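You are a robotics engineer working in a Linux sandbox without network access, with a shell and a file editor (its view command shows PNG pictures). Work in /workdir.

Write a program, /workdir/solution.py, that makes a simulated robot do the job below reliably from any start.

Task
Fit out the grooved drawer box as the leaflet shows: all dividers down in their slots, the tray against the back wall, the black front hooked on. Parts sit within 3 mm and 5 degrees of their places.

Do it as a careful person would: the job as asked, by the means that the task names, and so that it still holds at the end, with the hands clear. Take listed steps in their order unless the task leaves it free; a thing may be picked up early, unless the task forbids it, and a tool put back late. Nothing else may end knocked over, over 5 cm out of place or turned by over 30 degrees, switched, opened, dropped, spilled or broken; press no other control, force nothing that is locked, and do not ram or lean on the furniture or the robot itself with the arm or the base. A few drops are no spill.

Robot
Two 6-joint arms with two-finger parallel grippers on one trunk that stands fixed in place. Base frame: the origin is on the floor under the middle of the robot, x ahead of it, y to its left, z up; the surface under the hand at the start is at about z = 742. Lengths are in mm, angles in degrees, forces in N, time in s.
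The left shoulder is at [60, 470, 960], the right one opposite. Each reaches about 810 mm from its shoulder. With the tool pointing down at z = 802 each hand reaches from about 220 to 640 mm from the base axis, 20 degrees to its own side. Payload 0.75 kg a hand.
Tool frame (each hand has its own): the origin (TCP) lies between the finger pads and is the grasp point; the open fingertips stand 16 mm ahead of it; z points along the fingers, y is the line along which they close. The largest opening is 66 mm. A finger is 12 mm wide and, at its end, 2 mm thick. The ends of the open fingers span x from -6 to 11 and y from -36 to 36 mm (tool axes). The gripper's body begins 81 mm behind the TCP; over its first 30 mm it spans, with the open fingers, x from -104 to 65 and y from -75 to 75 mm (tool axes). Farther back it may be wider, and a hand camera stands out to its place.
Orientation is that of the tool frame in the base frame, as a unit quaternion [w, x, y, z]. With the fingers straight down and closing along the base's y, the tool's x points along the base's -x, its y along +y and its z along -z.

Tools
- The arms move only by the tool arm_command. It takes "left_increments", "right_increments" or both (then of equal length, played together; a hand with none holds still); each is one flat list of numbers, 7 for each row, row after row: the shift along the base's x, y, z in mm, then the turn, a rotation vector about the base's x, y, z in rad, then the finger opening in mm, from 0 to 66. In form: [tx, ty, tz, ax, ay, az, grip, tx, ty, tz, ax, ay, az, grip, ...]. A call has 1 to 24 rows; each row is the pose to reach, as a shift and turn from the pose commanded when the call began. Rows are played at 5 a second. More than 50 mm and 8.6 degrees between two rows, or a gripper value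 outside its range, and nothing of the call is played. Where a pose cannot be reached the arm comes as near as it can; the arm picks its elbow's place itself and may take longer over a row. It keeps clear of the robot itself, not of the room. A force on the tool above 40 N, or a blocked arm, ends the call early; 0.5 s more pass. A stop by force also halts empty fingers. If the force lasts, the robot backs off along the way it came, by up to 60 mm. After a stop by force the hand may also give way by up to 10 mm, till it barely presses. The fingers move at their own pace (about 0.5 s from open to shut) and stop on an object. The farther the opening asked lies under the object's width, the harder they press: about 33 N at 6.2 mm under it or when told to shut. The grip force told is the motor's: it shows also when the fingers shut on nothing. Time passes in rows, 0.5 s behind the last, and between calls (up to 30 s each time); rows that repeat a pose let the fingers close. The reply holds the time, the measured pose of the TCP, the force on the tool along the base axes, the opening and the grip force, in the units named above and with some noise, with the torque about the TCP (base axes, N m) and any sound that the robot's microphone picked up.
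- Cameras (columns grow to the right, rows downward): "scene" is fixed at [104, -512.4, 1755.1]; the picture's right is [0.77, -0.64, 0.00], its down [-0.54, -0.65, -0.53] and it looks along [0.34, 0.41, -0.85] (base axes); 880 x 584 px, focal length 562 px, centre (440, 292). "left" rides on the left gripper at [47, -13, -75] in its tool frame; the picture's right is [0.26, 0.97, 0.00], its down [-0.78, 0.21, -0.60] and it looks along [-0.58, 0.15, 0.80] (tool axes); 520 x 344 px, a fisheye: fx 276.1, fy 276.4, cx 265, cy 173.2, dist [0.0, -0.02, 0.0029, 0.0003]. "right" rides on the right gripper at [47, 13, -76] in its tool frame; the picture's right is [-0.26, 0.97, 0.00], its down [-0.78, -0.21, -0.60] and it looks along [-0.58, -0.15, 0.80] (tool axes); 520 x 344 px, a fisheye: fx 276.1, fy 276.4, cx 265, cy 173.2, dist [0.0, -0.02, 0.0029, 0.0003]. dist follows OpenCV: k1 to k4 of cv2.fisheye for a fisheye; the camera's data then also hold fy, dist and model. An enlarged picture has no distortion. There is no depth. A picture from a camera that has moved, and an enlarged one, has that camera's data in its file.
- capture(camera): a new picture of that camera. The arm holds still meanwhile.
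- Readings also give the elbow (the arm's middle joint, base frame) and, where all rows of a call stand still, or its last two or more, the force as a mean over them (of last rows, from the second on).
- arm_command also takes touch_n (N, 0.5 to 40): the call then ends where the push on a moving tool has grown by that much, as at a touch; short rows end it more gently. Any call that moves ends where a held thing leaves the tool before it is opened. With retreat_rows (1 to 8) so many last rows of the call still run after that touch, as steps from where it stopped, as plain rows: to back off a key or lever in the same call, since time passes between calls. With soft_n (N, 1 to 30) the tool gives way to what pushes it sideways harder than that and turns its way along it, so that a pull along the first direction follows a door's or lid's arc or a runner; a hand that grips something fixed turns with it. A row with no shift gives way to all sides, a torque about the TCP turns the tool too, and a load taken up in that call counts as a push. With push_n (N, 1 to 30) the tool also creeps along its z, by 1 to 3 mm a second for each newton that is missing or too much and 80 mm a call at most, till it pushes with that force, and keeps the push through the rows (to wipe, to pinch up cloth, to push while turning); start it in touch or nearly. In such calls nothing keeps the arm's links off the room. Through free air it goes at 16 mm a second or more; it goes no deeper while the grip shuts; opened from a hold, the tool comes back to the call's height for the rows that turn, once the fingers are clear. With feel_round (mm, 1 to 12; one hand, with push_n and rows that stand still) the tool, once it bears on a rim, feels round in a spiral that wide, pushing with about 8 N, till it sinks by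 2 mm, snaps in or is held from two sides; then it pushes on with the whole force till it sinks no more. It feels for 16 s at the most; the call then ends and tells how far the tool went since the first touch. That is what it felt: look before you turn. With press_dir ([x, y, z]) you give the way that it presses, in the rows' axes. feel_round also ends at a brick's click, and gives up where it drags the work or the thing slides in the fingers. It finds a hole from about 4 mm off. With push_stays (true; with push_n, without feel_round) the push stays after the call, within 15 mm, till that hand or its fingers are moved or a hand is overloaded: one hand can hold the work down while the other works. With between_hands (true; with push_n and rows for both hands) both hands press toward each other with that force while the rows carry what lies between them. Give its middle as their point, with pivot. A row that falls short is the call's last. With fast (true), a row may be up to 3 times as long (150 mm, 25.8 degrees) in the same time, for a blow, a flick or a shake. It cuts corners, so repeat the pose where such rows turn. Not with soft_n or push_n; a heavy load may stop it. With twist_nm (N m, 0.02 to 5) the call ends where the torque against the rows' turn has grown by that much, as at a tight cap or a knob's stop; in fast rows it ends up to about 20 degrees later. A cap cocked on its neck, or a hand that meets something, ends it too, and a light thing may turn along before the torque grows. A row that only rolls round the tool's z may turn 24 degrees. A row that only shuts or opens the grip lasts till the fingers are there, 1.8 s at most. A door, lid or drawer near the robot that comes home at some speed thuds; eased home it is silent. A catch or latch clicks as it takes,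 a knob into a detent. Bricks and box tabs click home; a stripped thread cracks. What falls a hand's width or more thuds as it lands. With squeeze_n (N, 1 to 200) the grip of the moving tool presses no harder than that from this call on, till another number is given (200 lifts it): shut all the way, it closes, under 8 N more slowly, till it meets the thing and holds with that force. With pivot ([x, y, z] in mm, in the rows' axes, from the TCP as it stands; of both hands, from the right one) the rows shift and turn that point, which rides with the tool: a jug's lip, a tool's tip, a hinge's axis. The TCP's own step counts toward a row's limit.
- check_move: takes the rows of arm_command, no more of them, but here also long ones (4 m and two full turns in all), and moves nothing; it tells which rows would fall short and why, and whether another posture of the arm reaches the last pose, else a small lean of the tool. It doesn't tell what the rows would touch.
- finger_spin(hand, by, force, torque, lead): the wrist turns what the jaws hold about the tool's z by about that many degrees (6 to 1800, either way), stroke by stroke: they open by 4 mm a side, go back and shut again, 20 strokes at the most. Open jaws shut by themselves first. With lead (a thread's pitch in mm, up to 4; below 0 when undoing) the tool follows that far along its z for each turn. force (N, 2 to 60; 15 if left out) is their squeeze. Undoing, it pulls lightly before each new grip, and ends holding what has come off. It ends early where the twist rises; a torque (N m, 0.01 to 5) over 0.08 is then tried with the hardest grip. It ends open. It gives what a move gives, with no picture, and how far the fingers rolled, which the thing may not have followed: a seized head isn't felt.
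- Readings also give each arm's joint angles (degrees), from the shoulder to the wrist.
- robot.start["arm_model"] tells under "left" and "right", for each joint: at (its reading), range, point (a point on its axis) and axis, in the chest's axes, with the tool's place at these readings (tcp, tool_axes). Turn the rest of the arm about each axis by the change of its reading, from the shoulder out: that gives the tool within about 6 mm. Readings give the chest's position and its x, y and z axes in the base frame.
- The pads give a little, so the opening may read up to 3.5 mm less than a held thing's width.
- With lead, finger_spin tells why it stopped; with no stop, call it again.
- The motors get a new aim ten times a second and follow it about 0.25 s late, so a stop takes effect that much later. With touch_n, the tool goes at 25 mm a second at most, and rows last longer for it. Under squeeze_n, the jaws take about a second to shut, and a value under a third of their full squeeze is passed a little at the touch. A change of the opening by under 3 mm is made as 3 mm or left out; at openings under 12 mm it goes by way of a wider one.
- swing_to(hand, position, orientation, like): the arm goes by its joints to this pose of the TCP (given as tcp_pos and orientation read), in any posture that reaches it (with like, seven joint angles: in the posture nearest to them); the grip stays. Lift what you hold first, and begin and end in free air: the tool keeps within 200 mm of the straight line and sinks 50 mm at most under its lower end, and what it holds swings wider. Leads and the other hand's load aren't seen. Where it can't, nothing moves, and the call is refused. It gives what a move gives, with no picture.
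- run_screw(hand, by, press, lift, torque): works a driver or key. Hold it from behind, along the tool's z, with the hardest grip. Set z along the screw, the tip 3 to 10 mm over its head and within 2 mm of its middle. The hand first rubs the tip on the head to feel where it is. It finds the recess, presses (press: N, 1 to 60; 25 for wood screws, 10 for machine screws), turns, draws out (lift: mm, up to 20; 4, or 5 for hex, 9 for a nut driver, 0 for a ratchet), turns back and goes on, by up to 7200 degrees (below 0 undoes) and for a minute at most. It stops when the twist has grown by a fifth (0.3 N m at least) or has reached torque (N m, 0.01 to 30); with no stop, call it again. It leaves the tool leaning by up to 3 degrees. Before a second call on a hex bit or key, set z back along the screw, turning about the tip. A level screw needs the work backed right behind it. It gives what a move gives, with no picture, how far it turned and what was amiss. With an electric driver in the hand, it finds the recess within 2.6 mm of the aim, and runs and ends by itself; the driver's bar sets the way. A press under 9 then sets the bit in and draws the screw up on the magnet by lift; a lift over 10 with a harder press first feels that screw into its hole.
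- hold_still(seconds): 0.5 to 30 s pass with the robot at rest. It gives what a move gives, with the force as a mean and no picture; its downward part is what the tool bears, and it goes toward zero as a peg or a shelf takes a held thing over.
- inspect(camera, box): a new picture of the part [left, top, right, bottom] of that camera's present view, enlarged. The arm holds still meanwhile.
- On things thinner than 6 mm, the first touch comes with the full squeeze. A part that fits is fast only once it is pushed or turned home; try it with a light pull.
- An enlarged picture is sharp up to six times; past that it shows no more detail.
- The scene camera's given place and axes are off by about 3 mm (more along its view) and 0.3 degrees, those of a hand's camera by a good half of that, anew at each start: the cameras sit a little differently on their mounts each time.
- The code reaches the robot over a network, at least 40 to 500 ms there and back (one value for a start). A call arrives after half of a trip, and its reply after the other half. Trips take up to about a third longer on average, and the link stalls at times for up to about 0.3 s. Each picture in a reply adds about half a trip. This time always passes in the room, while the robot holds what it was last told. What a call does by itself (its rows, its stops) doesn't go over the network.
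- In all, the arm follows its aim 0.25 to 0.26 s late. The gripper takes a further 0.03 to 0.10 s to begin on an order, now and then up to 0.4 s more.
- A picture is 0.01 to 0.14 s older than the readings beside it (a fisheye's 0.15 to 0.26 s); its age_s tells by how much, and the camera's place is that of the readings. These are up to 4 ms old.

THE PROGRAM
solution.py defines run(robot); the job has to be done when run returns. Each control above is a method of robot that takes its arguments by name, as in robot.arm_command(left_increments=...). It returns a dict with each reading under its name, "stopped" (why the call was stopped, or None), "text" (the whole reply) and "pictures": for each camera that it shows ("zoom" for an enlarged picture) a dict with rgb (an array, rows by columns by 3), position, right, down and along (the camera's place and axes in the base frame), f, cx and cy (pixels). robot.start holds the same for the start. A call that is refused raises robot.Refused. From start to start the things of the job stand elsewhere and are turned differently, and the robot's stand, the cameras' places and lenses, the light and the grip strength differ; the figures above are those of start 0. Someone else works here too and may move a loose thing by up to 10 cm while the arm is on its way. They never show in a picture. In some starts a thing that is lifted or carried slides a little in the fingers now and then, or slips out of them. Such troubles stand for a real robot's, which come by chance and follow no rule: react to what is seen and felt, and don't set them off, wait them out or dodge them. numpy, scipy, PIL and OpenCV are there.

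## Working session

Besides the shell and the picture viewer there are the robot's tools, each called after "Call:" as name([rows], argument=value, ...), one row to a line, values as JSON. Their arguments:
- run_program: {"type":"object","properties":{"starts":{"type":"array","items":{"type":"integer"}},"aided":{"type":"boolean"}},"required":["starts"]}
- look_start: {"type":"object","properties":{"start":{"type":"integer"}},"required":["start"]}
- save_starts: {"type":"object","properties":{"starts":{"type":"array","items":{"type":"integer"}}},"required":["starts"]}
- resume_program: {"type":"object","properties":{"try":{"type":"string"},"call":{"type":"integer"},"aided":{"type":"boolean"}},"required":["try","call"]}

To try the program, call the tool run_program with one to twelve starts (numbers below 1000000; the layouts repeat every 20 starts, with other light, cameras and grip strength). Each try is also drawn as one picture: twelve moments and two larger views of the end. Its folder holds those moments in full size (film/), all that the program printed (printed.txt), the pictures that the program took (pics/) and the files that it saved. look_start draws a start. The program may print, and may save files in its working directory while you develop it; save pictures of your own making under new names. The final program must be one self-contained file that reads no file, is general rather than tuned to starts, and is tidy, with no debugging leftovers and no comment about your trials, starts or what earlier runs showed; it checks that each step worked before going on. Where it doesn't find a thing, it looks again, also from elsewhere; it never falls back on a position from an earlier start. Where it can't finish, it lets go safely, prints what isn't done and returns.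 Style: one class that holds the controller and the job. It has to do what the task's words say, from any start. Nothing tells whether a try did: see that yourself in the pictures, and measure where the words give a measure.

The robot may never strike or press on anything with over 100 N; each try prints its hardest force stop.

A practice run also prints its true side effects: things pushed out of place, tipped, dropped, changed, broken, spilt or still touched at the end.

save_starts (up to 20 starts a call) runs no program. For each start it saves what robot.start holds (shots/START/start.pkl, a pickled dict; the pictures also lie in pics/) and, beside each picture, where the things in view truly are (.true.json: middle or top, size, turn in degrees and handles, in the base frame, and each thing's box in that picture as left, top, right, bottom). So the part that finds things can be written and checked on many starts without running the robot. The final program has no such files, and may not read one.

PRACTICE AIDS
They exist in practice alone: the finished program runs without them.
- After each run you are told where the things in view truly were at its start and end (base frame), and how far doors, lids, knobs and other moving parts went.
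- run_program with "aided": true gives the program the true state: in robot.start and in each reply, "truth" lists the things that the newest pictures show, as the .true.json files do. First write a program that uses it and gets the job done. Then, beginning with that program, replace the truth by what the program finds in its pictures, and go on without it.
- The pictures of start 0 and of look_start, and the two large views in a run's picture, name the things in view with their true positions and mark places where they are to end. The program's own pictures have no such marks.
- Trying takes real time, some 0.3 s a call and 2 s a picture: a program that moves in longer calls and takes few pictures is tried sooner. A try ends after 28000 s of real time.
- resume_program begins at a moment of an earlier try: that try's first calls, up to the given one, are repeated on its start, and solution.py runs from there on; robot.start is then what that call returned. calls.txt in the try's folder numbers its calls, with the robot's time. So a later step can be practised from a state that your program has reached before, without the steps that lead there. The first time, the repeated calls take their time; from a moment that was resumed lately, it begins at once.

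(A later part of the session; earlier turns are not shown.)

```bash
cd /workdir/work; cat src/5_motion.py; cat src/8_end.py
```

```text
    # ------------------------------------------------------------ moving

    @staticmethod
    def read_tool(reply, hand):
        w, x, y, z = reply[hand + "_orientation"]
        return pose(Rotation.from_quat([x, y, z, w]).as_matrix(), reply[hand + "_tcp_pos"])

    def note(self, reply):
        """Takes in a reply's readings; tells whether the call ran to its end.

        The farther a hand went, the less its local error holds.
        """
        for hand, arm in self.arms.items():
            tool = self.read_tool(reply, hand)
            step = difference(tool, forward(hand, arm.q))
            arm.q, arm.opening = joints(hand, tool), reply[hand + "_opening"]
            arm.posture = reply[hand + "_joint angles"]
            keep = np.exp(-0.005 - np.linalg.norm(step[:3]) / 250 - np.linalg.norm(step[3:]) / 0.8)
            frame = self.frames[hand]
            frame.local = between(np.eye(4), frame.local, keep)
            self.transform(hand, keep * np.eye(len(self.cov))[frame.at])
            self.loosen(hand, (1 - keep ** 2) * ARM_SLACK)
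        return not reply["stopped"] and "out of reach" not in reply["text"]

    def rest(self, seconds=0.5):
        self.note(self.robot.hold_still(seconds=seconds))
        self.check_loads()

    def check_loads(self):
        """Fingers that have shut on a part have lost it: that interrupts the step at hand."""
        for hand, arm in self.arms.items():
            name = self.held(hand)
            if name and arm.opening < 2:
                self.attach(name, None)
                raise InterruptedError(hand)

    def anchor(self, hand):
        """After a stop the commanded pose is unknown: sets it anew, where the hand is."""
        arm = self.arms[hand]
        arm.command = forward(hand, arm.q - arm.sag)
        x, y, z, w = Rotation.from_matrix(arm.command[:3, :3]).as_quat().tolist()
        try:
            arm.adrift = not self.note(self.robot.swing_to(
                hand=hand, position=arm.command[:3, 3].tolist(), orientation=[w, x, y, z], like=arm.posture))
        except self.robot.Refused:
            pass

    def increments(self, hand, tools):
        arm = self.arms[hand]
        return [float(value) for M in tools for value in (*difference(M, arm.command), arm.grip)]

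    def play(self, rows):
        """Sends rows of commanded joint angles, equally many for each hand; False if stopped."""
        stops = [[self.arms[hand].command, *(forward(hand, q) for q in path)] for hand, path in rows.items()]
        poses = []
        for now, then in pairwise(zip(*stops)):
            count = 1 + int(max(row_share(a, b) for a, b in zip(now, then)))
            poses += [[between(a, b, k / count) for a, b in zip(now, then)] for k in range(1, count + 1)]
        for first in range(0, len(poses), 24):
            paths = dict(zip(rows, zip(*poses[first:first + 24])))
            ran = self.note(self.robot.arm_command(**{
                hand + "_increments": self.increments(hand, path) for hand, path in paths.items()}))
            for hand, path in paths.items():
                arm = self.arms[hand]
                arm.command = path[-1]
                if not ran:
                    arm.command, arm.adrift, arm.onward = forward(hand, arm.q - arm.sag), True, None
            if not ran:
                self.rest()
                return False
            self.check_loads()
        return True

    def aim(self, hand, tools):
        """The joint readings at which the tool truly has these poses."""
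        base, offsets, slack = (self.frames[hand + part].local for part in (" base", " joints", ""))
        return joints(hand, inverse(base) @ tools @ inverse(slack)) - offsets

    def follow(self, paths, learn=True, pause=True):
        """Goes through joint readings, leading each joint by its friction while it has to move.

        Without a pause, the joints stay under their lead, and the next path goes on from this one.
        """
        rows, ways = {}, {}
        for hand, path in paths.items():
            arm = self.arms[hand]
            if arm.adrift:
                self.anchor(hand)
            way, idle, rows[hand] = np.zeros(6), np.zeros(6), []
            last = arm.q if arm.onward is None else arm.onward
            for q in [*path, path[-1], path[-1]][:len(path) + 2 * pause]:
                moved = np.abs(q - last) > LEAST_STEP
                way, last = np.where(moved, np.sign(q - last), way), np.where(moved, q, last)
                idle = (idle + 1) * ~moved
                rows[hand].append(q - arm.sag + way * arm.friction * (idle < 3))
            rows[hand].append(path[-1] - arm.sag if pause else rows[hand][-1])
            ways[hand], arm.onward = way, None if pause else path[-1]
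        if not self.play(rows):
            return False
        for hand, way in ways.items() if learn else ():
            arm = self.arms[hand]
            short = (paths[hand][-1] - arm.q) * np.abs(way)
            usual = np.clip(short, -0.35 * DEG, 0.35 * DEG)
            arm.sag = np.clip(arm.sag - 0.2 * usual - 0.8 * (short - usual),
                              SAG - 2 * FRICTION, SAG + 2.5 * FRICTION)
            least = 0.75 * FRICTION + 0.25 * np.maximum(arm.sag - SAG, 0) * (SAG > 0)
            arm.friction = np.clip(arm.friction + 0.15 * usual * way, least, 2 * FRICTION)
        return True

    def glide(self, hand, goal, pace=8.0, learn=True):
        """Moves the tool straight to a pose, by so many mm a row."""
        start = self.where(hand)
        way = difference(goal, start)
        count = int(max(np.linalg.norm(way[:3]), 200 * np.linalg.norm(way[3:])) / pace) + 1
        tools = np.array([between(start, goal, k / count) for k in range(1, count + 1)])
        return self.follow({hand: self.aim(hand, tools)}, learn)

    def settle(self, hand, goal, tolerance, points=FINGERTIP[None, :3, 3], tries=5):
        """Corrects in free air until points of the tool are that near their places, sideways."""
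        for _ in range(tries):
            miss = np.abs(carry(self.where(hand), points) - carry(goal, points))
            if np.hypot(miss[:, 0], miss[:, 1]).max() < tolerance and miss[:, 2].max() < 2 * tolerance:
                return True
            self.glide(hand, goal)
        return False

    def jaws(self, hand, opening):
        arm = self.arms[hand]
        if abs(arm.grip - opening) >= 3:
            arm.grip = float(opening)
            self.play({hand: [joints(hand, arm.command)] * 3})
        return arm.opening

    def route(self, hand, goal):
        """The joint path to a pose that is short and keeps clear, and its least gap on the way."""
        start, solid, routes = self.where(hand), self.obstacles(hand), []
        for lift, reach in [(0, 600), *product((40, 80, 130, 200), (590, 520, 440))]:
            stops = [start, raised(hand, start, lift, reach), raised(hand, goal, lift, reach), goal]
            stops = self.aim(hand, np.array(stops))
            stops[1:3] = np.clip(stops[1:3], np.minimum(LOWEST + 0.03, stops[::3]),
                                 np.maximum(HIGHEST - 0.03, stops[::3]))
            path = [stops[0]]
            for a, b in zip(stops, stops[1:]):
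                count = int(np.abs((b - a) * [18, 18, 12, 9, 9, 9]).sum() * 0.9) + 1
                path += [a + (b - a) * k / count for k in range(1, count + 1)]
            tools = np.array([self.frames[hand + " base"].local
                              @ forward(hand, q + self.frames[hand + " joints"].local) for q in path])
            gaps = self.clearance(hand, tools, solid)
            ends = np.minimum(*(np.linalg.norm(tools[:, :3, 3] - end[:3, 3], axis=1) * 0.5 + edge
                                for end, edge in ((start, gaps[0]), (goal, gaps[-1]))))
            lack = np.maximum(np.minimum(ends, 35) - gaps, 0).max()
            routes.append((len(path) + 3 * lack, lack, path[1:]))
            if lack == 0 and not lift:
                break
        return min(routes, key=lambda option: option[0])[1:]

    def travel(self, hand, goal, make_way=True):
        """Takes the hand through free air to a pose; an empty other hand makes way."""
        other = other_hand(hand)
        for _ in range(3):
            path = self.route(hand, goal)[1]
            gaps = self.clearance(hand, np.array([forward(hand, q) for q in path]), self.arm_solids(other))
            crowded = min(gaps[-1], gaps.min() + max(43 - gaps[0], 0)) < 40
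            if make_way and crowded and self.arms[other].grip > 0:
                self.travel(other, self.parking(other), make_way=False)
                path = self.route(hand, goal)[1]
            if self.follow({hand: path}, learn=False):
                if np.abs(self.arms[hand].q - path[-1]).max() < 4 * DEG:
                    return True
                self.arms[hand].adrift = True
        return False

    def parking(self, hand):
        """A pose off the table in which the arm hides the least from the scene camera."""
        out = np.sign(SHOULDER[hand][1])
        table = np.array(list(product(range(300, 701, 50), range(-600, 601, 60), [780.0])))
        options = []
        for waist, lean in product((-75, -45, 25, 55, 85), (-25, 10)):
            tool = forward(hand, np.array([out * waist, lean, 100 - lean, 0, 80, 0]) * DEG)
            tool = shift(z=1020 - tool[2, 3]) @ tool
            shade = hidden(self.where("scene")[:3, 3], table, self.arm_solids(hand, tool, 15)).sum()
            options.append((shade + (8 if waist < 0 else 0) + abs(waist - 40) / 30, tool))
        return min(options, key=lambda option: option[0])[1]

    def park(self, hand):
        self.travel(hand, self.parking(hand))


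    # ------------------------------------------------------------ the job

    def survey(self):
        for hand in HANDS:
            self.park(hand)
        self.find("box")
        for hand in HANDS:
            self.calibrate(hand)
            self.park(hand)
        self.find("divider rack", "front holder", "tray", "small holder")
        self.find_leaflet()
        self.nearest = self.where("box")[0, 3] - MAT_ROOM

    def review(self):
        """Looks once more at the parts that can still be reached, and refits any that has shifted."""
        for name in "tray", "front":
            self.oversee(name, "right")
            if not self.is_seated(name):
                self.done.remove(name)
                self.place(name)

    def put_back(self, hand):
        """Sets a held part down where it came from, or else on whatever is below it, and lets go."""
        name = self.held(hand)
        frame = self.frames[name]
        home = self.where(frame.origin[0]) @ frame.origin[1] @ inverse(frame.local)
        if not (np.isfinite(workable(hand, home)) and self.travel(hand, shift(z=45) @ home)):
            points = carry(self.where(name), frame.shape.edges[:, :3])
            floor = relief(self.surroundings([name]))[cells_of(points)]
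            home = shift(z=(floor - points[:, 2]).max()) @ self.where(hand)
        self.glide(hand, home, 4, learn=False)
        self.attach(name, None)
        self.withdraw(hand, released(self.arms[hand].opening), 70 * UP)

    def work(self):
        try:
            self.survey()
            for name in PARTS:
                self.place(name)
            self.review()
        except (RuntimeError, ValueError, self.robot.Refused) as trouble:
            print(f"Stopped: {trouble}.")
        for hand in filter(self.held, HANDS):
            with suppress(InterruptedError, self.robot.Refused):
                self.put_back(hand)
        for hand in HANDS:
            with suppress(InterruptedError, self.robot.Refused):
                self.park(hand)
        missing = [name for name in PARTS if name not in self.done]
        print("Not fitted: " + ", ".join(missing) if missing else "All parts are fitted.")


def run(robot):
    DrawerFitter(robot).work()
```

```bash
cd /workdir/work; cat src/6_look.py
```

```text
    # ------------------------------------------------------------ looking

    def photograph(self, camera, points):
        """An enlarged view of these points, or None where the camera does not face them."""
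        lens = self.lenses[camera]
        M, J = self.locate(camera)
        size = np.array(lens["rgb"].shape[1::-1])
        u = lens_pixels(lens, carry(inverse(M), points))
        margin = 5 + 2 * lens["f"] * np.sqrt(np.trace(J[3:] @ self.cov @ J[3:].T) / 3)
        middle, half = (u.max(0) + u.min(0)) / 2, np.maximum(np.ptp(u, axis=0) / 2 + margin, size / 12)
        low, high = np.clip(middle - half, 0, size), np.clip(middle + half, 0, size)
        if (high - low).min() < 25:
            return None
        hand = camera.split()[0]
        picture = self.robot.inspect(camera=hand, box=[int(v) for v in (*low, *high)])["pictures"]["zoom"]
        return make_view(camera, picture, M)

    def screens(self, camera, without=()):
        """The blocks that may hide something from a camera."""
        return np.concatenate([self.solids(self.things(without), 0.3)] + [
            self.arm_solids(hand, grow=4, lens=not camera.startswith(hand)) for hand in HANDS])

    def sees(self, camera, eye, points, screens):
        """Which points a camera at this pose has in its frame and not behind these blocks."""
        free = in_frame(self.lenses[camera], carry(inverse(eye), points))
        for some in np.array_split(np.nonzero(free)[0], 1 + free.sum() // 1000):
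            free[some] = ~hidden(eye[:3, 3], points[some], screens)
        return free

    def shown(self, view, points, sought=()):
        """Which of a fine grid of points the view shows, free of the arms and of known things."""
        coarse = points[::3, ::3]
        screens = self.screens(view.camera, sought)
        screens[:, :, 4] += 4
        free = (self.sees(view.camera, view.pose, coarse.reshape(-1, 3), screens).reshape(coarse.shape[:2])
                & in_picture(view, pixels(view, coarse), 2))
        return free.repeat(3, 0).repeat(3, 1)[:points.shape[0], :points.shape[1]]

    def visible(self, camera, eye, name, moved=np.eye(4), screens=None):
        """The edge samples of a thing that a camera at this pose would see, were it so moved."""
        members = self.members(name)
        edges = np.concatenate([carry_edges(self.where(part), self.frames[part].shape.edges)
                                for part in members])
        edges = edges[in_frame(self.lenses[camera], carry(inverse(eye) @ moved, edges[:, :3]))]
        unmoved = carry(inverse(moved), eye[None, :3, 3])[0]
        edges = edges[~hidden(unmoved, edges[:, :3], self.solids(members, -0.15))]
        screens = self.screens(camera, members) if screens is None else screens
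        edges = edges[~hidden(eye[:3, 3], carry(moved, edges[:, :3]), screens)]
        across = 0.4 * edge_slopes(unmoved, edges, 0)[:, :3]
        behind = edges[:, :3] + 9 * unit(edges[:, :3] - unmoved)
        crease = np.logical_and(*(hidden(unmoved, behind + side * across, self.solids(members))
                                  for side in (1, -1)))
        edges[crease, 6] *= 0.4
        return edges

    def relation(self, view, name):
        """A thing's pose, and the twist about it that each unknown gives it against the camera."""
        (view.pose, K), (M, J) = self.locate(view.camera), self.locate(name)
        return M, adjoint(shift(*-M[:3, 3])) @ (J - K)

    def sights(self, views, name, moved=np.eye(4)):
        """The views that would show enough of a thing so moved, each with the edges that it shows."""
        found = []
        for view in views:
            view.pose = self.where(view.camera)
            edges = self.visible(view.camera, view.pose, name, moved)
            edges = edges[in_picture(view, pixels(view, carry(moved, edges[:, :3])), 3)]
            if len(edges) >= 4:
                found.append((view, edges))
        return found if sum(len(edges) for _, edges in found) >= 10 else []

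    def match(self, views, name, suspect=None, doubt=None):
        """Where these views show a thing, with some more doubt on a frame; None if too little shows."""
        sights = self.sights(views, name)
        if not sights:
            return None
        M, G = self.relation(sights[0][0], name)
        prior = G @ self.cov @ G.T
        if suspect:
            H = G[:, self.frames[suspect].at]
            prior += H @ self.about_grip(suspect, doubt) @ H.T
        twist = rough_fit(sights, M[:3, 3], prior, self.rng)
        sights = self.sights(views, name, motion(twist, M[:3, 3]))
        return fine_fit(sights, M[:3, 3], prior, twist) if sights else None

    def accept(self, name, found):
        view = found.views[0]
        M, G = self.relation(view, name)
        seen = inverse(view.pose) @ motion(found.twist, M[:3, 3]) @ M
        for _ in range(3):
            link = self.cov @ G.T
            self.correct(link @ np.linalg.solve(G @ link, difference(view.pose @ seen, M)))
            M, G = self.relation(view, name)
        trust = np.clip((found.score - POOR_FIT) / (SURE_FIT - POOR_FIT), 0.1, 1) ** 3
        for view, information in zip(found.views, trust * np.array(found.information)):
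            G = self.relation(view, name)[1]
            link = self.cov @ G.T
            self.cov -= link @ np.linalg.solve(np.eye(6) + information @ G @ link, information) @ link.T
        self.cov = (self.cov + self.cov.T) / 2
        if name in PARTS:
            self.confine(name)
        if self.is_doubtful(name):
            self.weigh_side(found.views, name)

    def weigh_side(self, views, name):
        """Gathers evidence on which way round a nearly symmetric thing stands."""
        M, frame = self.where(name), self.frames[name]
        for sign, moved in (1, np.eye(4)), (-1, M @ HALF_TURN @ inverse(M)):
            for view, edges in self.sights(views, name, moved):
                frame.side += sign * (edge_offsets(view, carry_edges(moved, edges), 1.2)[1] - 0.4).sum()
        if frame.side < 0:
            self.turn_round(name)

    def fit(self, views, name, in_place=False):
        """Takes in what views show of a thing; gives the fit's score, or 0 if it is hidden.

        A poor fit is tried again, on the thought that the thing has moved or that the arm is misread.
        """
        found = self.match(views, name)
        if found is None:
            return 0
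        parent, camera, suspects = self.frames[name].parent, views[0].camera, []
        if parent in HANDS or found.score < SURE_FIT and not in_place:
            suspects.append((name, ALONG if parent in HOLDERS else SLID if parent else MOVED, 0.06))
        if parent is None and found.score < SURE_FIT and camera != "scene":
            suspects.append((camera.split()[0] + " joints", JOINT_ERRORS / 2, 0.12))
        best, blame = found.score, None
        for suspect, doubt, margin in suspects:
            other = self.match(views, name, suspect, doubt)
            if other and other.count > 0.7 * found.count:
                worth = other.score - 0.01 * other.surprise - margin
                if worth > max(best, POOR_FIT):
                    best, blame = worth, (other, suspect, doubt)
        if blame:
            found = blame[0]
            self.loosen(*blame[1:])
        if found.score > POOR_FIT:
            self.accept(name, found)
        return found.score

    def look(self, cameras, names):
        """Looks at things with these cameras; gives each thing's best score."""
        return self.study([self.photograph(camera, self.outline(names)) for camera in cameras], names)

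    def look_closely(self, cameras, names):
        """The same, with pictures of just the ends of the last thing, where they show."""
        M, views = self.where(names[-1]), []
        for camera in cameras:
            seen = carry(inverse(M), self.visible(camera, self.where(camera), names[-1])[:, :3])
            regions = [region for region in end_regions(self.frames[names[-1]].shape)
                       if ((seen[:, 0] > region[0, 0]) & (seen[:, 0] < region[-1, 0])).sum() >= 5]
            if regions and camera == "scene":
                regions = [np.concatenate(regions)]
            views += [self.photograph(camera, carry(M, region)) for region in regions]
        return self.study(views, names)

    def study(self, views, names):
        """Fits the first thing camera by camera, which places them, and the others in all views at once."""
        self.rest()
        views, best = list(filter(None, views)), 0
        for camera in "scene", "left camera", "right camera":
            some = [view for view in views if view.camera == camera]
            best = max(best, self.fit(some, names[0], in_place=best > SURE_FIT + 0.1))
        return {names[0]: best, **{name: self.fit(views, name) for name in names[1:]}}

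    def is_doubtful(self, name):
        frame = self.frames[name]
        return frame.shape.sided and frame.side < 25 and not self.holds_parts(name)

    def holds_parts(self, name):
        return any(frame.parent == name for frame in self.frames.values())

    def outlooks(self, hand, target, distances=(330, 420)):
        """Tool poses, within reach and clear of everything, from which the camera faces a point."""
        mount = inverse(self.frames[hand + " camera"].local)
        tools = np.array([
            shift(*target) @ turn(2, around * DEG) @ turn(1, (180 - lean) * DEG) @ shift(z=-distance)
            @ turn(2, roll * DEG) @ turn(0, -14 * DEG) @ mount
            for around, lean, distance, roll in product(
                range(0, 360, 30), (12, 26, 38, 50), distances, range(0, 360, 60))])
        q = joints(hand, tools)
        near = np.linalg.norm(wrist_of(tools) - SHOULDER[hand], axis=1) < 585
        tools = tools[near & (q > LOWEST + 0.1).all(1) & (q < HIGHEST - 0.1).all(1)]
        tools = tools[self.rng.permutation(len(tools))[:150]]
        return tools[self.clearance(hand, tools, self.obstacles(hand), 66) > 50] if len(tools) else tools

    def watch(self, hand, name, elsewhere=False):
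        """Moves an empty hand to where its camera, with the scene's, tells best how a part sits.

        A held part is to be seen both where it is and down in its seat.
        """
        self.jaws(hand, 66)
        camera, M, host = hand + " camera", self.where(name), PARTS[name].host
        ends = carry(M, PARTS[name].shape.tips) - M[:3, 3]
        lever = np.concatenate([adjoint(shift(*-end))[:3] for end in ends])
        loose = np.linalg.inv(spread(3, 3, 3, 2, 2, 2))
        mount, scene, other = self.frames[camera].local, self.where("scene"), other_hand(hand)
        moves = [(1.0, np.eye(4))]
        if self.held(other) == name:
            moves.append((0.5, self.where(host) @ PARTS[name].seat @ inverse(M)))
        stages = [(weight, [(thing, moved if thing == name else np.eye(4), np.concatenate([
            self.solids(self.things([thing, name]), 0.3),
            self.arm_solids(other, moved @ self.where(other), 6)])) for thing in (name, host)])
            for weight, moved in moves]

        def information(source, eye, tool, things):
            own = self.arm_solids(hand, tool, 8, lens=source == "scene")
            total = np.zeros((6, 6))
            for thing, moved, screens in things:
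                edges = self.visible(source, eye, thing, moved, np.concatenate([screens, own]))
                slopes = edge_slopes(carry(inverse(moved), eye[None, :3, 3])[0], edges, M[:3, 3])
                total += np.linalg.inv((slopes.T * edges[:, 6] * 4) @ slopes + 0.1 * loose)
            return np.linalg.inv(total)

        here, ranked = self.where(hand), []
        earlier = information(camera, here @ mount, here, stages[0][1]) if elsewhere else 0
        tools = list(self.outlooks(hand, M[:3, 3])[:50])
        if not elsewhere and self.clearance(hand, here[None], self.obstacles(hand))[0] > 35:
            tools.append(here)
        for tool in tools:
            away = np.abs(joints(hand, tool) - joints(hand, here)).max()
            facing = abs(unit((tool @ mount - M)[:3, 3]) @ M[:3, 1])
            cost = 0.1 * away + 0.2 * (away > 0) + 3 * max(0, 1 - facing / 0.35)
            for weight, things in stages:
                known = (loose + information(camera, tool @ mount, tool, things)
                         + 0.6 * information("scene", scene, tool, things) + (weight == 1) * earlier)
                cost += weight * np.log(np.trace(lever @ np.linalg.solve(known, lever.T)))
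            if not elsewhere or away > 0.3:
                ranked.append((cost, tool))
        for _, tool in sorted(ranked, key=lambda option: option[0])[:8]:
            if tool is here or self.route(hand, tool)[0] < 10 and self.travel(hand, tool, make_way=False):
                return

    def spot(self, view, name, area, least):
        """Searches what a view shows of some points on the table for a standing thing."""
        low, high = area[:, :2].min(0) - 10, area[:, :2].max(0) + 10
        before = self.where(name)
        sought = self.assembly(name)
        view.pose = self.where(view.camera)
        points, rgb = plan_view(view, TABLE, low - 100, high + 100, 6.0)
        free = self.shown(view, points, sought)
        if free.sum() < 300:
            return False
        view.table = np.median(tones(rgb)[free], 0)
        pieces = [(self.frames[part].shape, inverse(before) @ self.where(part))
                  for part in self.members(name)]
        others = self.solids(self.things(sought))
        for score, M in sightings(view, pieces, MAT if name == "box" else TABLE, low, high,
                                  lambda points: self.shown(view, points, sought)):
            if M[:2, 0] @ before[:2, 0] < 0:
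                M = M @ HALF_TURN
            if (score > 0.8 and gap(M[:3, 3] + [[0, 0, 15]], others)[0] > 22
                    and self.confirm(view.camera, name, M, before[2, 3] < 0, least)):
                return True
        self.add(name, None, before, STANDING)
        return False

    def confirm(self, camera, name, M, either_way, least):
        """Takes a close look at a sighting and keeps it if its score is at least so high."""
        self.add(name, None, M, STANDING)
        view = self.photograph(camera, self.outline([name]))
        fits = []
        for place in (M, M @ HALF_TURN)[:1 + (either_way and name in HOLDERS)] if view else ():
            self.add(name, None, place, STANDING)
            found = self.match([view], name)
            if found and found.score > least and found.count >= 25:
                fits.append((found, place))
        if fits:
            found, place = max(fits, key=lambda fit: fit[0].score)
            self.add(name, None, place, STANDING)
            self.accept(name, found)
        return bool(fits)

    def scout(self, hands, points, need):
        """Takes an empty hand to where its camera shows most of what is needed; gives that camera."""
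        options = []
        for hand in (hand for hand in hands if not self.held(hand)):
            self.jaws(hand, 66)
            camera, things = hand + " camera", self.solids(self.things(), 10)
            for target in points[self.rng.choice(len(points), 3, p=need / need.sum())]:
                tools = self.outlooks(hand, target, (430, 520))
                for tool in tools[tools[:, 2, 3] > 1040][:20]:
                    eye = tool @ self.frames[camera].local
                    free = self.sees(camera, eye, points, np.concatenate(
                        [things, self.arm_solids(hand, tool, 12, lens=False)]))
                    way = unit(eye[:3, 3] - points)
                    options.append((free * need @ (way[:, 2] * (way @ eye[:3, 2])) ** 2, hand, tool))
        for _, hand, tool in sorted(options, key=lambda option: -option[0])[:8]:
            if self.route(hand, tool)[0] < 10 and self.travel(hand, tool):
                return hand + " camera"
        return "scene"

    def calibrate(self, hand):
        """Learns how far an arm's readings are off, by looking at the box from two places."""
        points, good = self.outline(["box"]), 0
        for _ in range(6):
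            view = self.photograph(self.scout([hand], points, np.ones(len(points))), points)
            self.rest()
            if view and self.fit([view], "box", in_place=True) > SURE_FIT:
                good += 1
            else:
                self.look(["scene"], ["box"])
            if good == 2:
                return

    def find(self, *names):
        """Searches for standing things with the scene camera, then with the hands' cameras
        wherever few pictures have reached; first of all near the place where one stood."""
        missing, seen = list(names), np.zeros(len(SEARCH_GRID))
        last = self.where(names[0])[:3, 3]
        for attempt in range(14):
            near = (np.abs(SEARCH_GRID - last).max(1) < 130) | (last[2] < 0) | (attempt > 4)
            points = SEARCH_GRID[near]
            camera = self.scout(HANDS, points, 0.3 ** seen[near]) if attempt % 5 else "scene"
            sought = [part for name in missing for part in self.assembly(name)]
            screens = self.screens(camera, sought)
            screens[:, :, 4] += 12
            free = self.sees(camera, self.where(camera), points, screens)
            seen[near] += free
            view = self.photograph(camera, points[free]) if free.sum() > 10 else None
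            missing = [name for name in missing
                       if not (view and self.spot(view, name, points[free], 0.66 - 0.013 * attempt))]
            if not missing:
                return
        raise RuntimeError(f"the {missing[0]} was not found")

    def resting_poses(self, name, last, scatter, count=4000):
        """Random poses in which a part that fell from a pose could have come to rest."""
        form, rng = PARTS[name].shape, self.rng
        floor = cv2.dilate(relief(self.solids(self.things([name]))), np.ones((3, 3)))
        middle = shift(z=form.height / 2)
        points = carry(inverse(middle), form.edges[::1 + len(form.edges) // 150, :3])
        spots = (last @ middle)[:2, 3] + rng.normal(0, scatter, (count, 2)) * rng.random((count, 1))
        heading = turn(2, np.arctan2(last[1, 0], last[0, 0])
                       + rng.normal(0, scatter / 130, count) * rng.random(count))
        heading[:, :2, 3] = spots
        roll = turn(0, np.where(rng.random(count) < 0.6, rng.integers(-1, 2, count) * np.pi / 2,
                                rng.uniform(-2, 2, count)))
        pitch, height = np.zeros(count), np.full(count, np.inf)
        for step in 0, 15, 15, 10, 7, 5, 3, 2, 1:
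            trial = pitch + rng.normal(0, step * DEG, count)
            at = carry(heading @ turn(1, trial) @ roll, points)
            z = (floor[cells_of(at)] - at[..., 2]).max(1)
            pitch, height = np.where(z < height, trial, pitch), np.minimum(z, height)
        heading[:, 2, 3] = height
        return heading @ turn(1, pitch) @ roll @ inverse(middle)

    def seek(self, name):
        """Finds a part that may have fallen: where it was taken from, in its seat, or lying about."""
        plan, frame, last = PARTS[name], self.frames[name], self.where(name)
        form = plan.shape
        upside_down = shift(z=form.height) @ turn(0, np.pi)
        for attempt in range(4):
            self.add(name, None, NOT_FOUND, STANDING)
            poses = self.resting_poses(name, last, 35 + 25 * attempt)
            area = carry(poses[:60], corners(form.solids[:1])).reshape(-1, 3)
            cameras = {"scene", *(self.scout([hand], area, np.ones(len(area))) for hand in HANDS)}
            views = list(filter(None, [self.photograph(camera, area) for camera in sorted(cameras)]))
            for thing in "box", *(holder for holder in HOLDERS if self.members(holder)):
                self.study(views, [thing])
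            others = self.solids(self.things([name]))
            guesses = [(*frame.origin, ALONG if frame.origin[0] else STANDING, 0.05),
                       (plan.host, plan.seat, TOUCHED + PLAY, 0.05),
                       ("box", inverse(self.where("box")) @ last, FALLEN, 0)]
            for some in np.array_split(poses, 5):
                local = inverse(self.where("box")) @ likeliest(views, form, some, self.rng)
                guesses += [("box", local, FALLEN, 0), ("box", local @ upside_down, FALLEN, 0)]
            fits = []
            for parent, local, doubt, bonus in guesses:
                self.add(name, parent, local, doubt)
                found, M = self.match(views, name), self.where(name)
                if found and found.score + bonus > SURE_FIT:
                    edges = carry(motion(found.twist, M[:3, 3]) @ M, form.edges[:, :3])
                    if bonus or np.mean(gap(edges, others) < 1) < 0.4:
                        fits.append(((found.score + bonus - 0.4) * found.count ** 0.3,
                                     found, parent, local, doubt, bonus))
            if fits:
                _, found, parent, local, doubt, bonus = max(fits, key=lambda fit: fit[0])
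                self.add(name, parent, local, doubt)
                frame.side, self.fallen = 0.0, None if bonus else name
                self.accept(name, found)
                return
        raise RuntimeError(f"the {name} fell and was not found again")

    def find_leaflet(self):
        """Finds the foot of the standing leaflet and counts it among the fixtures."""
        x, y = self.where("box")[:2, 3]
        low, high = (220, y - 450), (900, y + 450)
        view = self.photograph("scene", np.array(list(product(*zip(low, high), [TABLE]))))
        points, rgb = plan_view(view, TABLE, low, high, 4.0)
        free, tone = self.shown(view, points), tones(rgb)
        light, red, yellow = np.moveaxis(tone - np.median(tone[free & (points[..., 0] < 650)], 0), -1, 0)
        paper = points[largest(free & (light > 0.15) & (red < -0.08) & (yellow < -0.11)
                               & (points[..., 0] > x + 100))]
        foot = shift(self.outline(["box"])[:, 0].max() + 30, y, TABLE)
        width = -300, 300
        if len(paper) > 300:
            lines = []
            for yaw in np.arange(-20, 21) * DEG:
                local = carry(turn(2, -yaw), paper)
                first = np.percentile(local[:, 0], 0.3)
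                lines.append((local[local[:, 0] < first + 10, 1], turn(2, yaw) @ shift(first - 3, 0, TABLE)))
            along, foot = max(lines, key=lambda line: len(line[0]))
            width = min(along.min(), along.max() - 430), max(along.max(), along.min() + 430)
        self.fixtures = np.concatenate([self.fixtures, blocks(
            cuboids([[0, 200, *width, 0, 130], [45, 200, *width, 130, 270]]), foot)])
```

```bash
cd /workdir/work; cat src/7a_plan.py
```

```text
    # ------------------------------------------------------------ planning

    def whim(self):
        """A random addition to a cost, so that a grip that has just failed is not chosen over and over."""
        return self.misses * self.rng.random()

    def options(self, name, hand, ignored=()):
        """The grips, with their costs, that serve both where a part is and in its seat.

        A grip is the tool's pose in the frame of the part, which may first be turned round.
        Where there is little room beside its holder, the hand comes slanted. A fallen part that
        the box is to make way for can come into any grip, by a handover.
        """
        form, holder = PARTS[name].shape, self.frames[name].parent
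        hold, around, found = form.holds, self.surroundings([name, *ignored]), []
        tools, spot, lean = grips(hold.spots, hold.side, form.height - hold.depth, range(-50, 51, 10))
        usual = (spot / hold.easy) ** 2 + (lean / (30 * DEG)) ** 2 + crowding(seat_room(name, tools))
        slants = hold.slants if holder in HOLDERS else hold.slants[:1]
        pinch = shift(0, hold.side, form.height - hold.depth / 2)
        tilts = pinch @ turn(0, slants * DEG) @ inverse(pinch)
        for turned in [False] if form.sided else [False, True]:
            M = self.where(name) @ turn(2, np.pi * turned)
            if holder == hand:
                tools = (inverse(M) @ self.where(hand))[None]
                costs = crowding(seat_room(name, tools) + 3)[None] + 2 * turned
            elif holder is None and name == self.fallen:
                costs = usual[None]
            elif holder not in HANDS:
                at = M @ tilts[:, None] @ tools
                costs = (usual + np.abs(slants)[:, None] / 8
                         + np.maximum(workable(hand, at), workable(hand, shift(z=50) @ at)))
                some = np.isfinite(costs)
                costs[some] += crowding(gap(carry(at[some], hand_points(hold.opening)), around).min(1))
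            else:
                break
            found += [Record(cost=cost, grip=tool, slanted=tilt @ tool, start=M @ tilt @ tool,
                             turned=turned, hand=hand)
                      for cost, tilt, tool in zip(costs.min(0), tilts[costs.argmin(0)], tools)
                      if np.isfinite(cost)]
        return found

    def fitting_cost(self, name, hand, tools):
        """The cost of these grips on a part for putting it into the box where that stands."""
        at = self.where("box") @ seat_in_box(name) @ tools
        room = gap(carry(at, hand_points(40)), self.surroundings([name, *self.assembly()])).min(1)
        above = shift(z=PARTS[name].shape.entry + 15) @ at
        return np.maximum(workable(hand, at), workable(hand, above)) + crowding(room - 6)

    def seat_costs(self, name, boxes):
        """For each pose of the box, the least cost of fitting a part, and the better hand."""
        costs = np.full((2, len(boxes)), np.inf)
        for k, hand in enumerate(HANDS):
            options = self.options(name, hand, self.assembly())
            if options:
                wrists = wrist_of(seat_in_box(name) @ np.array([option.grip for option in options]))
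                level = np.float32(carry(boxes, wrists) - SHOULDER[hand])
                rise = level[..., 2] + PARTS[name].shape.entry + 15
                reach = np.hypot(np.hypot(level[..., 0], level[..., 1]), np.maximum(rise, -level[..., 2]))
                cost = stretch_cost(reach + 4) + [option.cost for option in options]
                if self.frames[name].parent not in ("box", "tray", *HANDS):
                    tips = np.array([option.start @ FINGERTIP for option in options])[:, :3, 3]
                    local = np.float32(carry(np.linalg.inv(boxes), tips))
                    outside = np.linalg.norm(np.maximum(np.abs(local[..., :2]) - (172, 122), 0), axis=-1)
                    below = BOX.height - local[..., 2]
                    cost += ((np.maximum(90 - outside, 0) / 12) ** 2 if name == self.fallen else
                             np.where(below > 0, crowding(outside - 0.5 * below - 18), 0))
                costs[k] = cost.min(1)
        return costs.min(0), HANDS[costs.min(1).argmin()]

    def choose(self, name):
        """The best hand and grip for a part, with the box where it is; None if there is none."""
        seat, found = self.where("box") @ seat_in_box(name), []
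        for hand in HANDS:
            options = self.options(name, hand)
            tools = np.array([option.grip for option in options]).reshape(-1, 4, 4)
            for option, cost in zip(options, self.fitting_cost(name, hand, tools)):
                roll = (joints(hand, seat @ option.grip) - joints(hand, option.start))[5]
                option.cost += cost + 0.1 * roll ** 2 + self.whim()
            found += options
        best = min(found, key=lambda option: option.cost, default=None)
        return best if best and np.isfinite(best.cost) else None

    def onward_cost(self, name, hand, tools):
        """The cost of fitting a part with these grips, or else of the further handover that they need."""
        form = PARTS[name].shape
        turns = [tools] if form.sided else [tools, HALF_TURN @ tools]
        direct = np.min([crowding(seat_room(name, some)) + self.fitting_cost(name, hand, some)
                         for some in turns], 0)
        off_top = np.linalg.norm((tools @ FINGERTIP)[:, :3, 3] - form.height * UP, axis=1)
        return np.minimum(direct, 8 - np.minimum(off_top, 50) / 25)

    def any_grip(self, name, slide=(0.0, 0.0, 0.0)):
        """The best hand and pinch of whatever kind for a part as it lies, or after a slide; or None."""
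        M, form = shift(*slide) @ self.where(name), PARTS[name].shape
        around, found = self.surroundings([name]), []
        for pinch, hand in product(pinches(form, (0, -25, 25)), HANDS):
            at, way = M @ pinch.grips, M[:3, :3] @ pinch.way
            costs = (pinch.costs + 3 * (1 - way[2])
                     + np.maximum(workable(hand, at), workable(hand, shift(*45 * way) @ at)))
            some = np.nonzero(np.isfinite(costs))[0] if way[2] > 0.2 else []
            if len(some):
                room = np.min([gap(carry(shift(*back * way) @ at[some], hand_points(opening)), around).min(1)
                               for back, opening in ((3, pinch.thickness + 6), (3, pinch.opening),
                                                     (20, pinch.opening), (40, pinch.opening))], 0)
                onward = self.onward_cost(name, hand, pinch.true[some])
                costs = costs[some] + crowding(room + 1) + 0.5 * onward
                found += [Record(cost=cost + self.whim(), hand=hand, hold=pinch, grip=pinch.grips[k],
                                 true=pinch.true[k]) for k, cost in zip(some, costs) if np.isfinite(cost)]
        return min(found, key=lambda option: option.cost, default=None)

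    def free_slides(self, name):
        """The level shifts that nothing blocks for a lying part, first those after which it is best taken."""
        M, around, found = self.where(name), self.surroundings([name]), []
        points = carry(shift(z=3) @ M, PARTS[name].shape.edges[:, :3])
        least = np.minimum(gap(points, around), 0) - 2
        for way in turn(2, np.arctan2(M[1, 0], M[0, 0]) + np.arange(8) * np.pi / 4)[:, :3, 0]:
            for length in 20, 30, 40, 55, 75, 100:
                room = gap(points + length * way, around)
                if (room < least).any() or points[:, 0].mean() + length * way[0] < 280:
                    break
                option = self.any_grip(name, length * way)
                cost = option.cost if option else 30 - 0.4 * room.mean()
                found.append((cost + length / 30 + self.whim(), length * way))
                if option and length > 30:
                    break
        return [slide for _, slide in sorted(found, key=lambda option: option[0])]

    def bearing(self, name):
        """A hand, the pose in which its shut fingers bear on a lying part, and the slide that frees that."""
        M, form, around = self.where(name), PARTS[name].shape, self.surroundings([name])
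        roll = np.arctan2(M[2, 1], M[2, 2])
        top = 0.5 / max(abs(np.sin(roll)) / form.holds.thickness, abs(np.cos(roll)) / form.height)
        tools, spot, lean = grips(form.holds.spots, 0, top, range(-40, 41, 20))
        tools = M @ shift(z=form.height / 2) @ turn(0, -roll) @ tools
        for slide in self.free_slides(name):
            ends = [shift(z=3) @ tools, shift(*slide + 3 * UP) @ tools]
            room = np.min([gap(carry(at, hand_points(0)), around).min(1) for at in ends], 0)
            costs = [np.max([workable(hand, at) for at in ends], 0) + crowding(room)
                     + (spot / 25) ** 2 + (lean / (30 * DEG)) ** 2 for hand in HANDS]
            side, k = np.unravel_index(np.argmin(costs), np.shape(costs))
            if np.isfinite(costs[side][k]):
                return HANDS[side], inverse(M) @ tools[k], slide
        raise RuntimeError(f"no hand can get at the {name} where it lies")

    def meeting(self, name, giver):
        """A pose in the air for a held part, and the pinch with which the other hand takes it there."""
        taker, form = other_hand(giver), PARTS[name].shape
        held = inverse(self.frames[name].local)
        fingers = finger_solids(released(self.arms[giver].opening))
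        taken = np.concatenate([blocks(solids, held) for solids in (GRIPPER, LENS, fingers)])
        poses = np.array([shift(x, y, 990) @ turn(2, yaw * DEG) @ turn(0, roll * DEG) @ turn(1, pitch * DEG)
                          @ shift(z=-form.height / 2) for x, y, yaw, roll, pitch in product(
                              (330, 400), (-60, 60), range(0, 360, 30), range(0, 360, 45), (-40, 0, 40))])
        giving = workable(giver, poses @ held) + 2 * (1 + (poses @ held)[:, 2, 2]) ** 2
        poses, giving, options, found = poses[np.isfinite(giving)], giving[np.isfinite(giving)], [], []
        for pinch in pinches(form):
            room = gap(carry(pinch.grips, hand_points(pinch.opening)), taken).min(1)
            costs = pinch.costs + crowding(room / 2) + self.onward_cost(name, taker, pinch.grips)
            options += [(cost + self.whim(), pinch, grip) for cost, grip in zip(costs, pinch.grips)]
        for cost, pinch, grip in sorted(options, key=lambda option: option[0])[:40]:
            at, before = poses @ grip, poses @ shift(*95 * pinch.way) @ grip
            costs = (cost + giving + 2 * (1 + at[:, 2, 2]) ** 2
                     + np.maximum(workable(taker, at), workable(taker, before)))
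            found += [(costs[k], poses[k], pinch, grip)
                      for k in np.argsort(costs)[:8] if np.isfinite(costs[k])]
        for _, M, pinch, grip in sorted(found, key=lambda option: option[0]):
            if (self.clearance(giver, (M @ held)[None], self.surroundings([name]))[0] > 25
                    and self.clearance(taker, (M @ grip)[None], np.concatenate([
                        self.surroundings([name]), self.arm_solids(giver, M @ held)]), pinch.opening)[0] > 5):
                return M, pinch, grip
        raise RuntimeError(f"the {name} cannot be passed to the other hand")

    def floor_room(self, boxes, outline):
        """For each pose of the box, the gap from an outline on it to what else is on the table."""
        free = np.uint8(relief(self.surroundings(self.assembly())) == TABLE)
        distance = 2 * (cv2.distanceTransform(free, cv2.DIST_L2, 5)
                        - cv2.distanceTransform(1 - free, cv2.DIST_L2, 5))
        return np.concatenate([distance[cells_of(carry(some, outline))].min(1)
                               for some in np.array_split(boxes, 20)])

    def box_route(self, names, must_move=False):
        """Poses along which to slide the box for the coming parts; none if it stands well."""
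        size = 25, 33, 72
        cells = np.indices(size).reshape(3, -1).T
        start = np.ravel_multi_index((12, 16, 0), size)
        M = self.where("box")
        boxes = turn(2, np.arctan2(M[1, 0], M[0, 0]) + cells[:, 2] * 5 * DEG)
        boxes[:, :3, 3] = np.c_[M[:2, 3] + (cells[:, :2] - (12, 16)) * 12.0, np.full(len(cells), MAT)]
        outline = carry(inverse(M), self.outline(self.assembly()))[:, :2]
        room = self.floor_room(boxes, ring(*zip(outline.min(0), outline.max(0))))
        room = np.minimum(room, boxes[:, 0, 3] - self.nearest)
        free = room >= min(4, room[start])
        toll = 1 + (np.maximum(22 - room, 0) / 8) ** 2
        ways = []
        for step in list(product((-1, 0, 1), repeat=3))[14:]:
            to = np.ravel_multi_index((cells + step).T, size, mode=("clip", "clip", "wrap"))
            at = np.nonzero(free & free[to])[0]
            ways.append((0.05 * np.linalg.norm(step) * (toll[at] + toll[to[at]]) / 2, at, to[at]))
        weight, at, to = map(np.concatenate, zip(*ways))
        graph = coo_matrix((weight, (at, to)), shape=(len(cells),) * 2)
        effort, previous = dijkstra(graph, directed=False, indices=start, return_predecessors=True)
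        ends = np.nonzero(np.isfinite(effort) & (cells[:, 2] % 2 == 0) & (cells[:, :2].sum(1) % 2 == 0))[0]
        total = effort[ends] + WORTH_A_MOVE * (ends != start) + 0.2 * toll[ends]
        total[must_move & (effort[ends] < 0.2)] = np.inf
        weight, first = 1.0, None
        for name in names:
            cost, hand = self.seat_costs(name, boxes[ends])
            if name == "front":
                cost += crowding(self.floor_room(boxes[ends], ring((-215, -172), (-135, 135))) / 2)
            weight = 0.1 if first not in (None, hand) else weight
            total += weight * np.minimum(cost, 7) if first else cost
            first, weight = first or hand, min(weight, 0.6)
        if not np.isfinite(total.min()):
            raise RuntimeError(f"the box has no place where the {names[0]} can be put in")
        path = [ends[total.argmin()]]
        while path[-1] != start:
            path.append(previous[path[-1]])
        path = boxes[path[::-1]]
        smooth = [between(b, between(a, c, 0.5), 0.5) for a, b, c in zip(path, path[1:], path[2:])]
        return [path[0], *smooth, path[-1]] if len(path) > 1 else []

    def wall_grips(self, hand, path):
        """Pinches on the box's walls, with how many poses of a path each can follow and its cost."""
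        tools, lean = [], []
        for quarter in range(4):
            spots, side = (range(-135, 136, 45), -116) if quarter % 2 == 0 else (range(-80, 81, 40), -166)
            some = grips(spots, side, 65, (-40, -20, 0, 20, 40))
            tools.extend(turn(2, quarter * np.pi / 2) @ some[0])
            lean.extend(some[2])
        points = hand_points(BOX.holds.opening)
        inside = self.solids(self.assembly())
        shut = hand_points(16)
        around = self.surroundings(self.assembly())
        found = []
        for tool, angle in zip(tools, lean):
            along = np.array(path) @ tool
            cost = workable(hand, along)
            cost[1:][np.abs(np.diff(joints(hand, along)[:, 5])) > 1] = np.inf
            if (np.isfinite(cost[1] + workable(hand, shift(z=35) @ along[0]))
                    and gap(carry(along[0], points), inside).min() > 5
                    and gap(carry(along[0], shut), inside).min() > 0):
                cost[gap(carry(along, points), around).min(1) < 10] = np.inf
                count = np.argmin(np.r_[np.isfinite(cost), False])
                if count > 1:
                    total = 0.5 * cost[:count].max() + (angle / (35 * DEG)) ** 2 + self.whim()
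                    found.append(Record(grip=tool, count=count, hand=hand, cost=total))
        return found

    def drag_grips(self, path):
        """The pinches, one for each hand if that can be, that take the box farthest along a path."""
        left, right = ([] if self.held(hand) else self.wall_grips(hand, path) for hand in HANDS)
        pairs = []
        for a, b in product(left, right):
            apart = np.linalg.norm((a.grip - b.grip)[:2, 3])
            if apart > 150:
                count = min(a.count, b.count)
                cost = a.cost + b.cost + 250 / apart + 2 * (count < len(path)) - 0.5 * count
                pairs.append((cost, count, a, b))
        for _, count, a, b in sorted(pairs, key=lambda pair: pair[0])[:200]:
            if all(self.clearance("left", (M @ a.grip)[None], self.arm_solids("right", M @ b.grip))[0] > 35
                   for M in (path[0], path[count // 2], path[count - 1])):
                return count, [a, b]
        if not left + right:
            raise RuntimeError("no hand can take hold of the box")
        best = min(left + right, key=lambda one: one.cost - 0.5 * min(one.count, 6))
        return min(best.count, 6), [best]
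```

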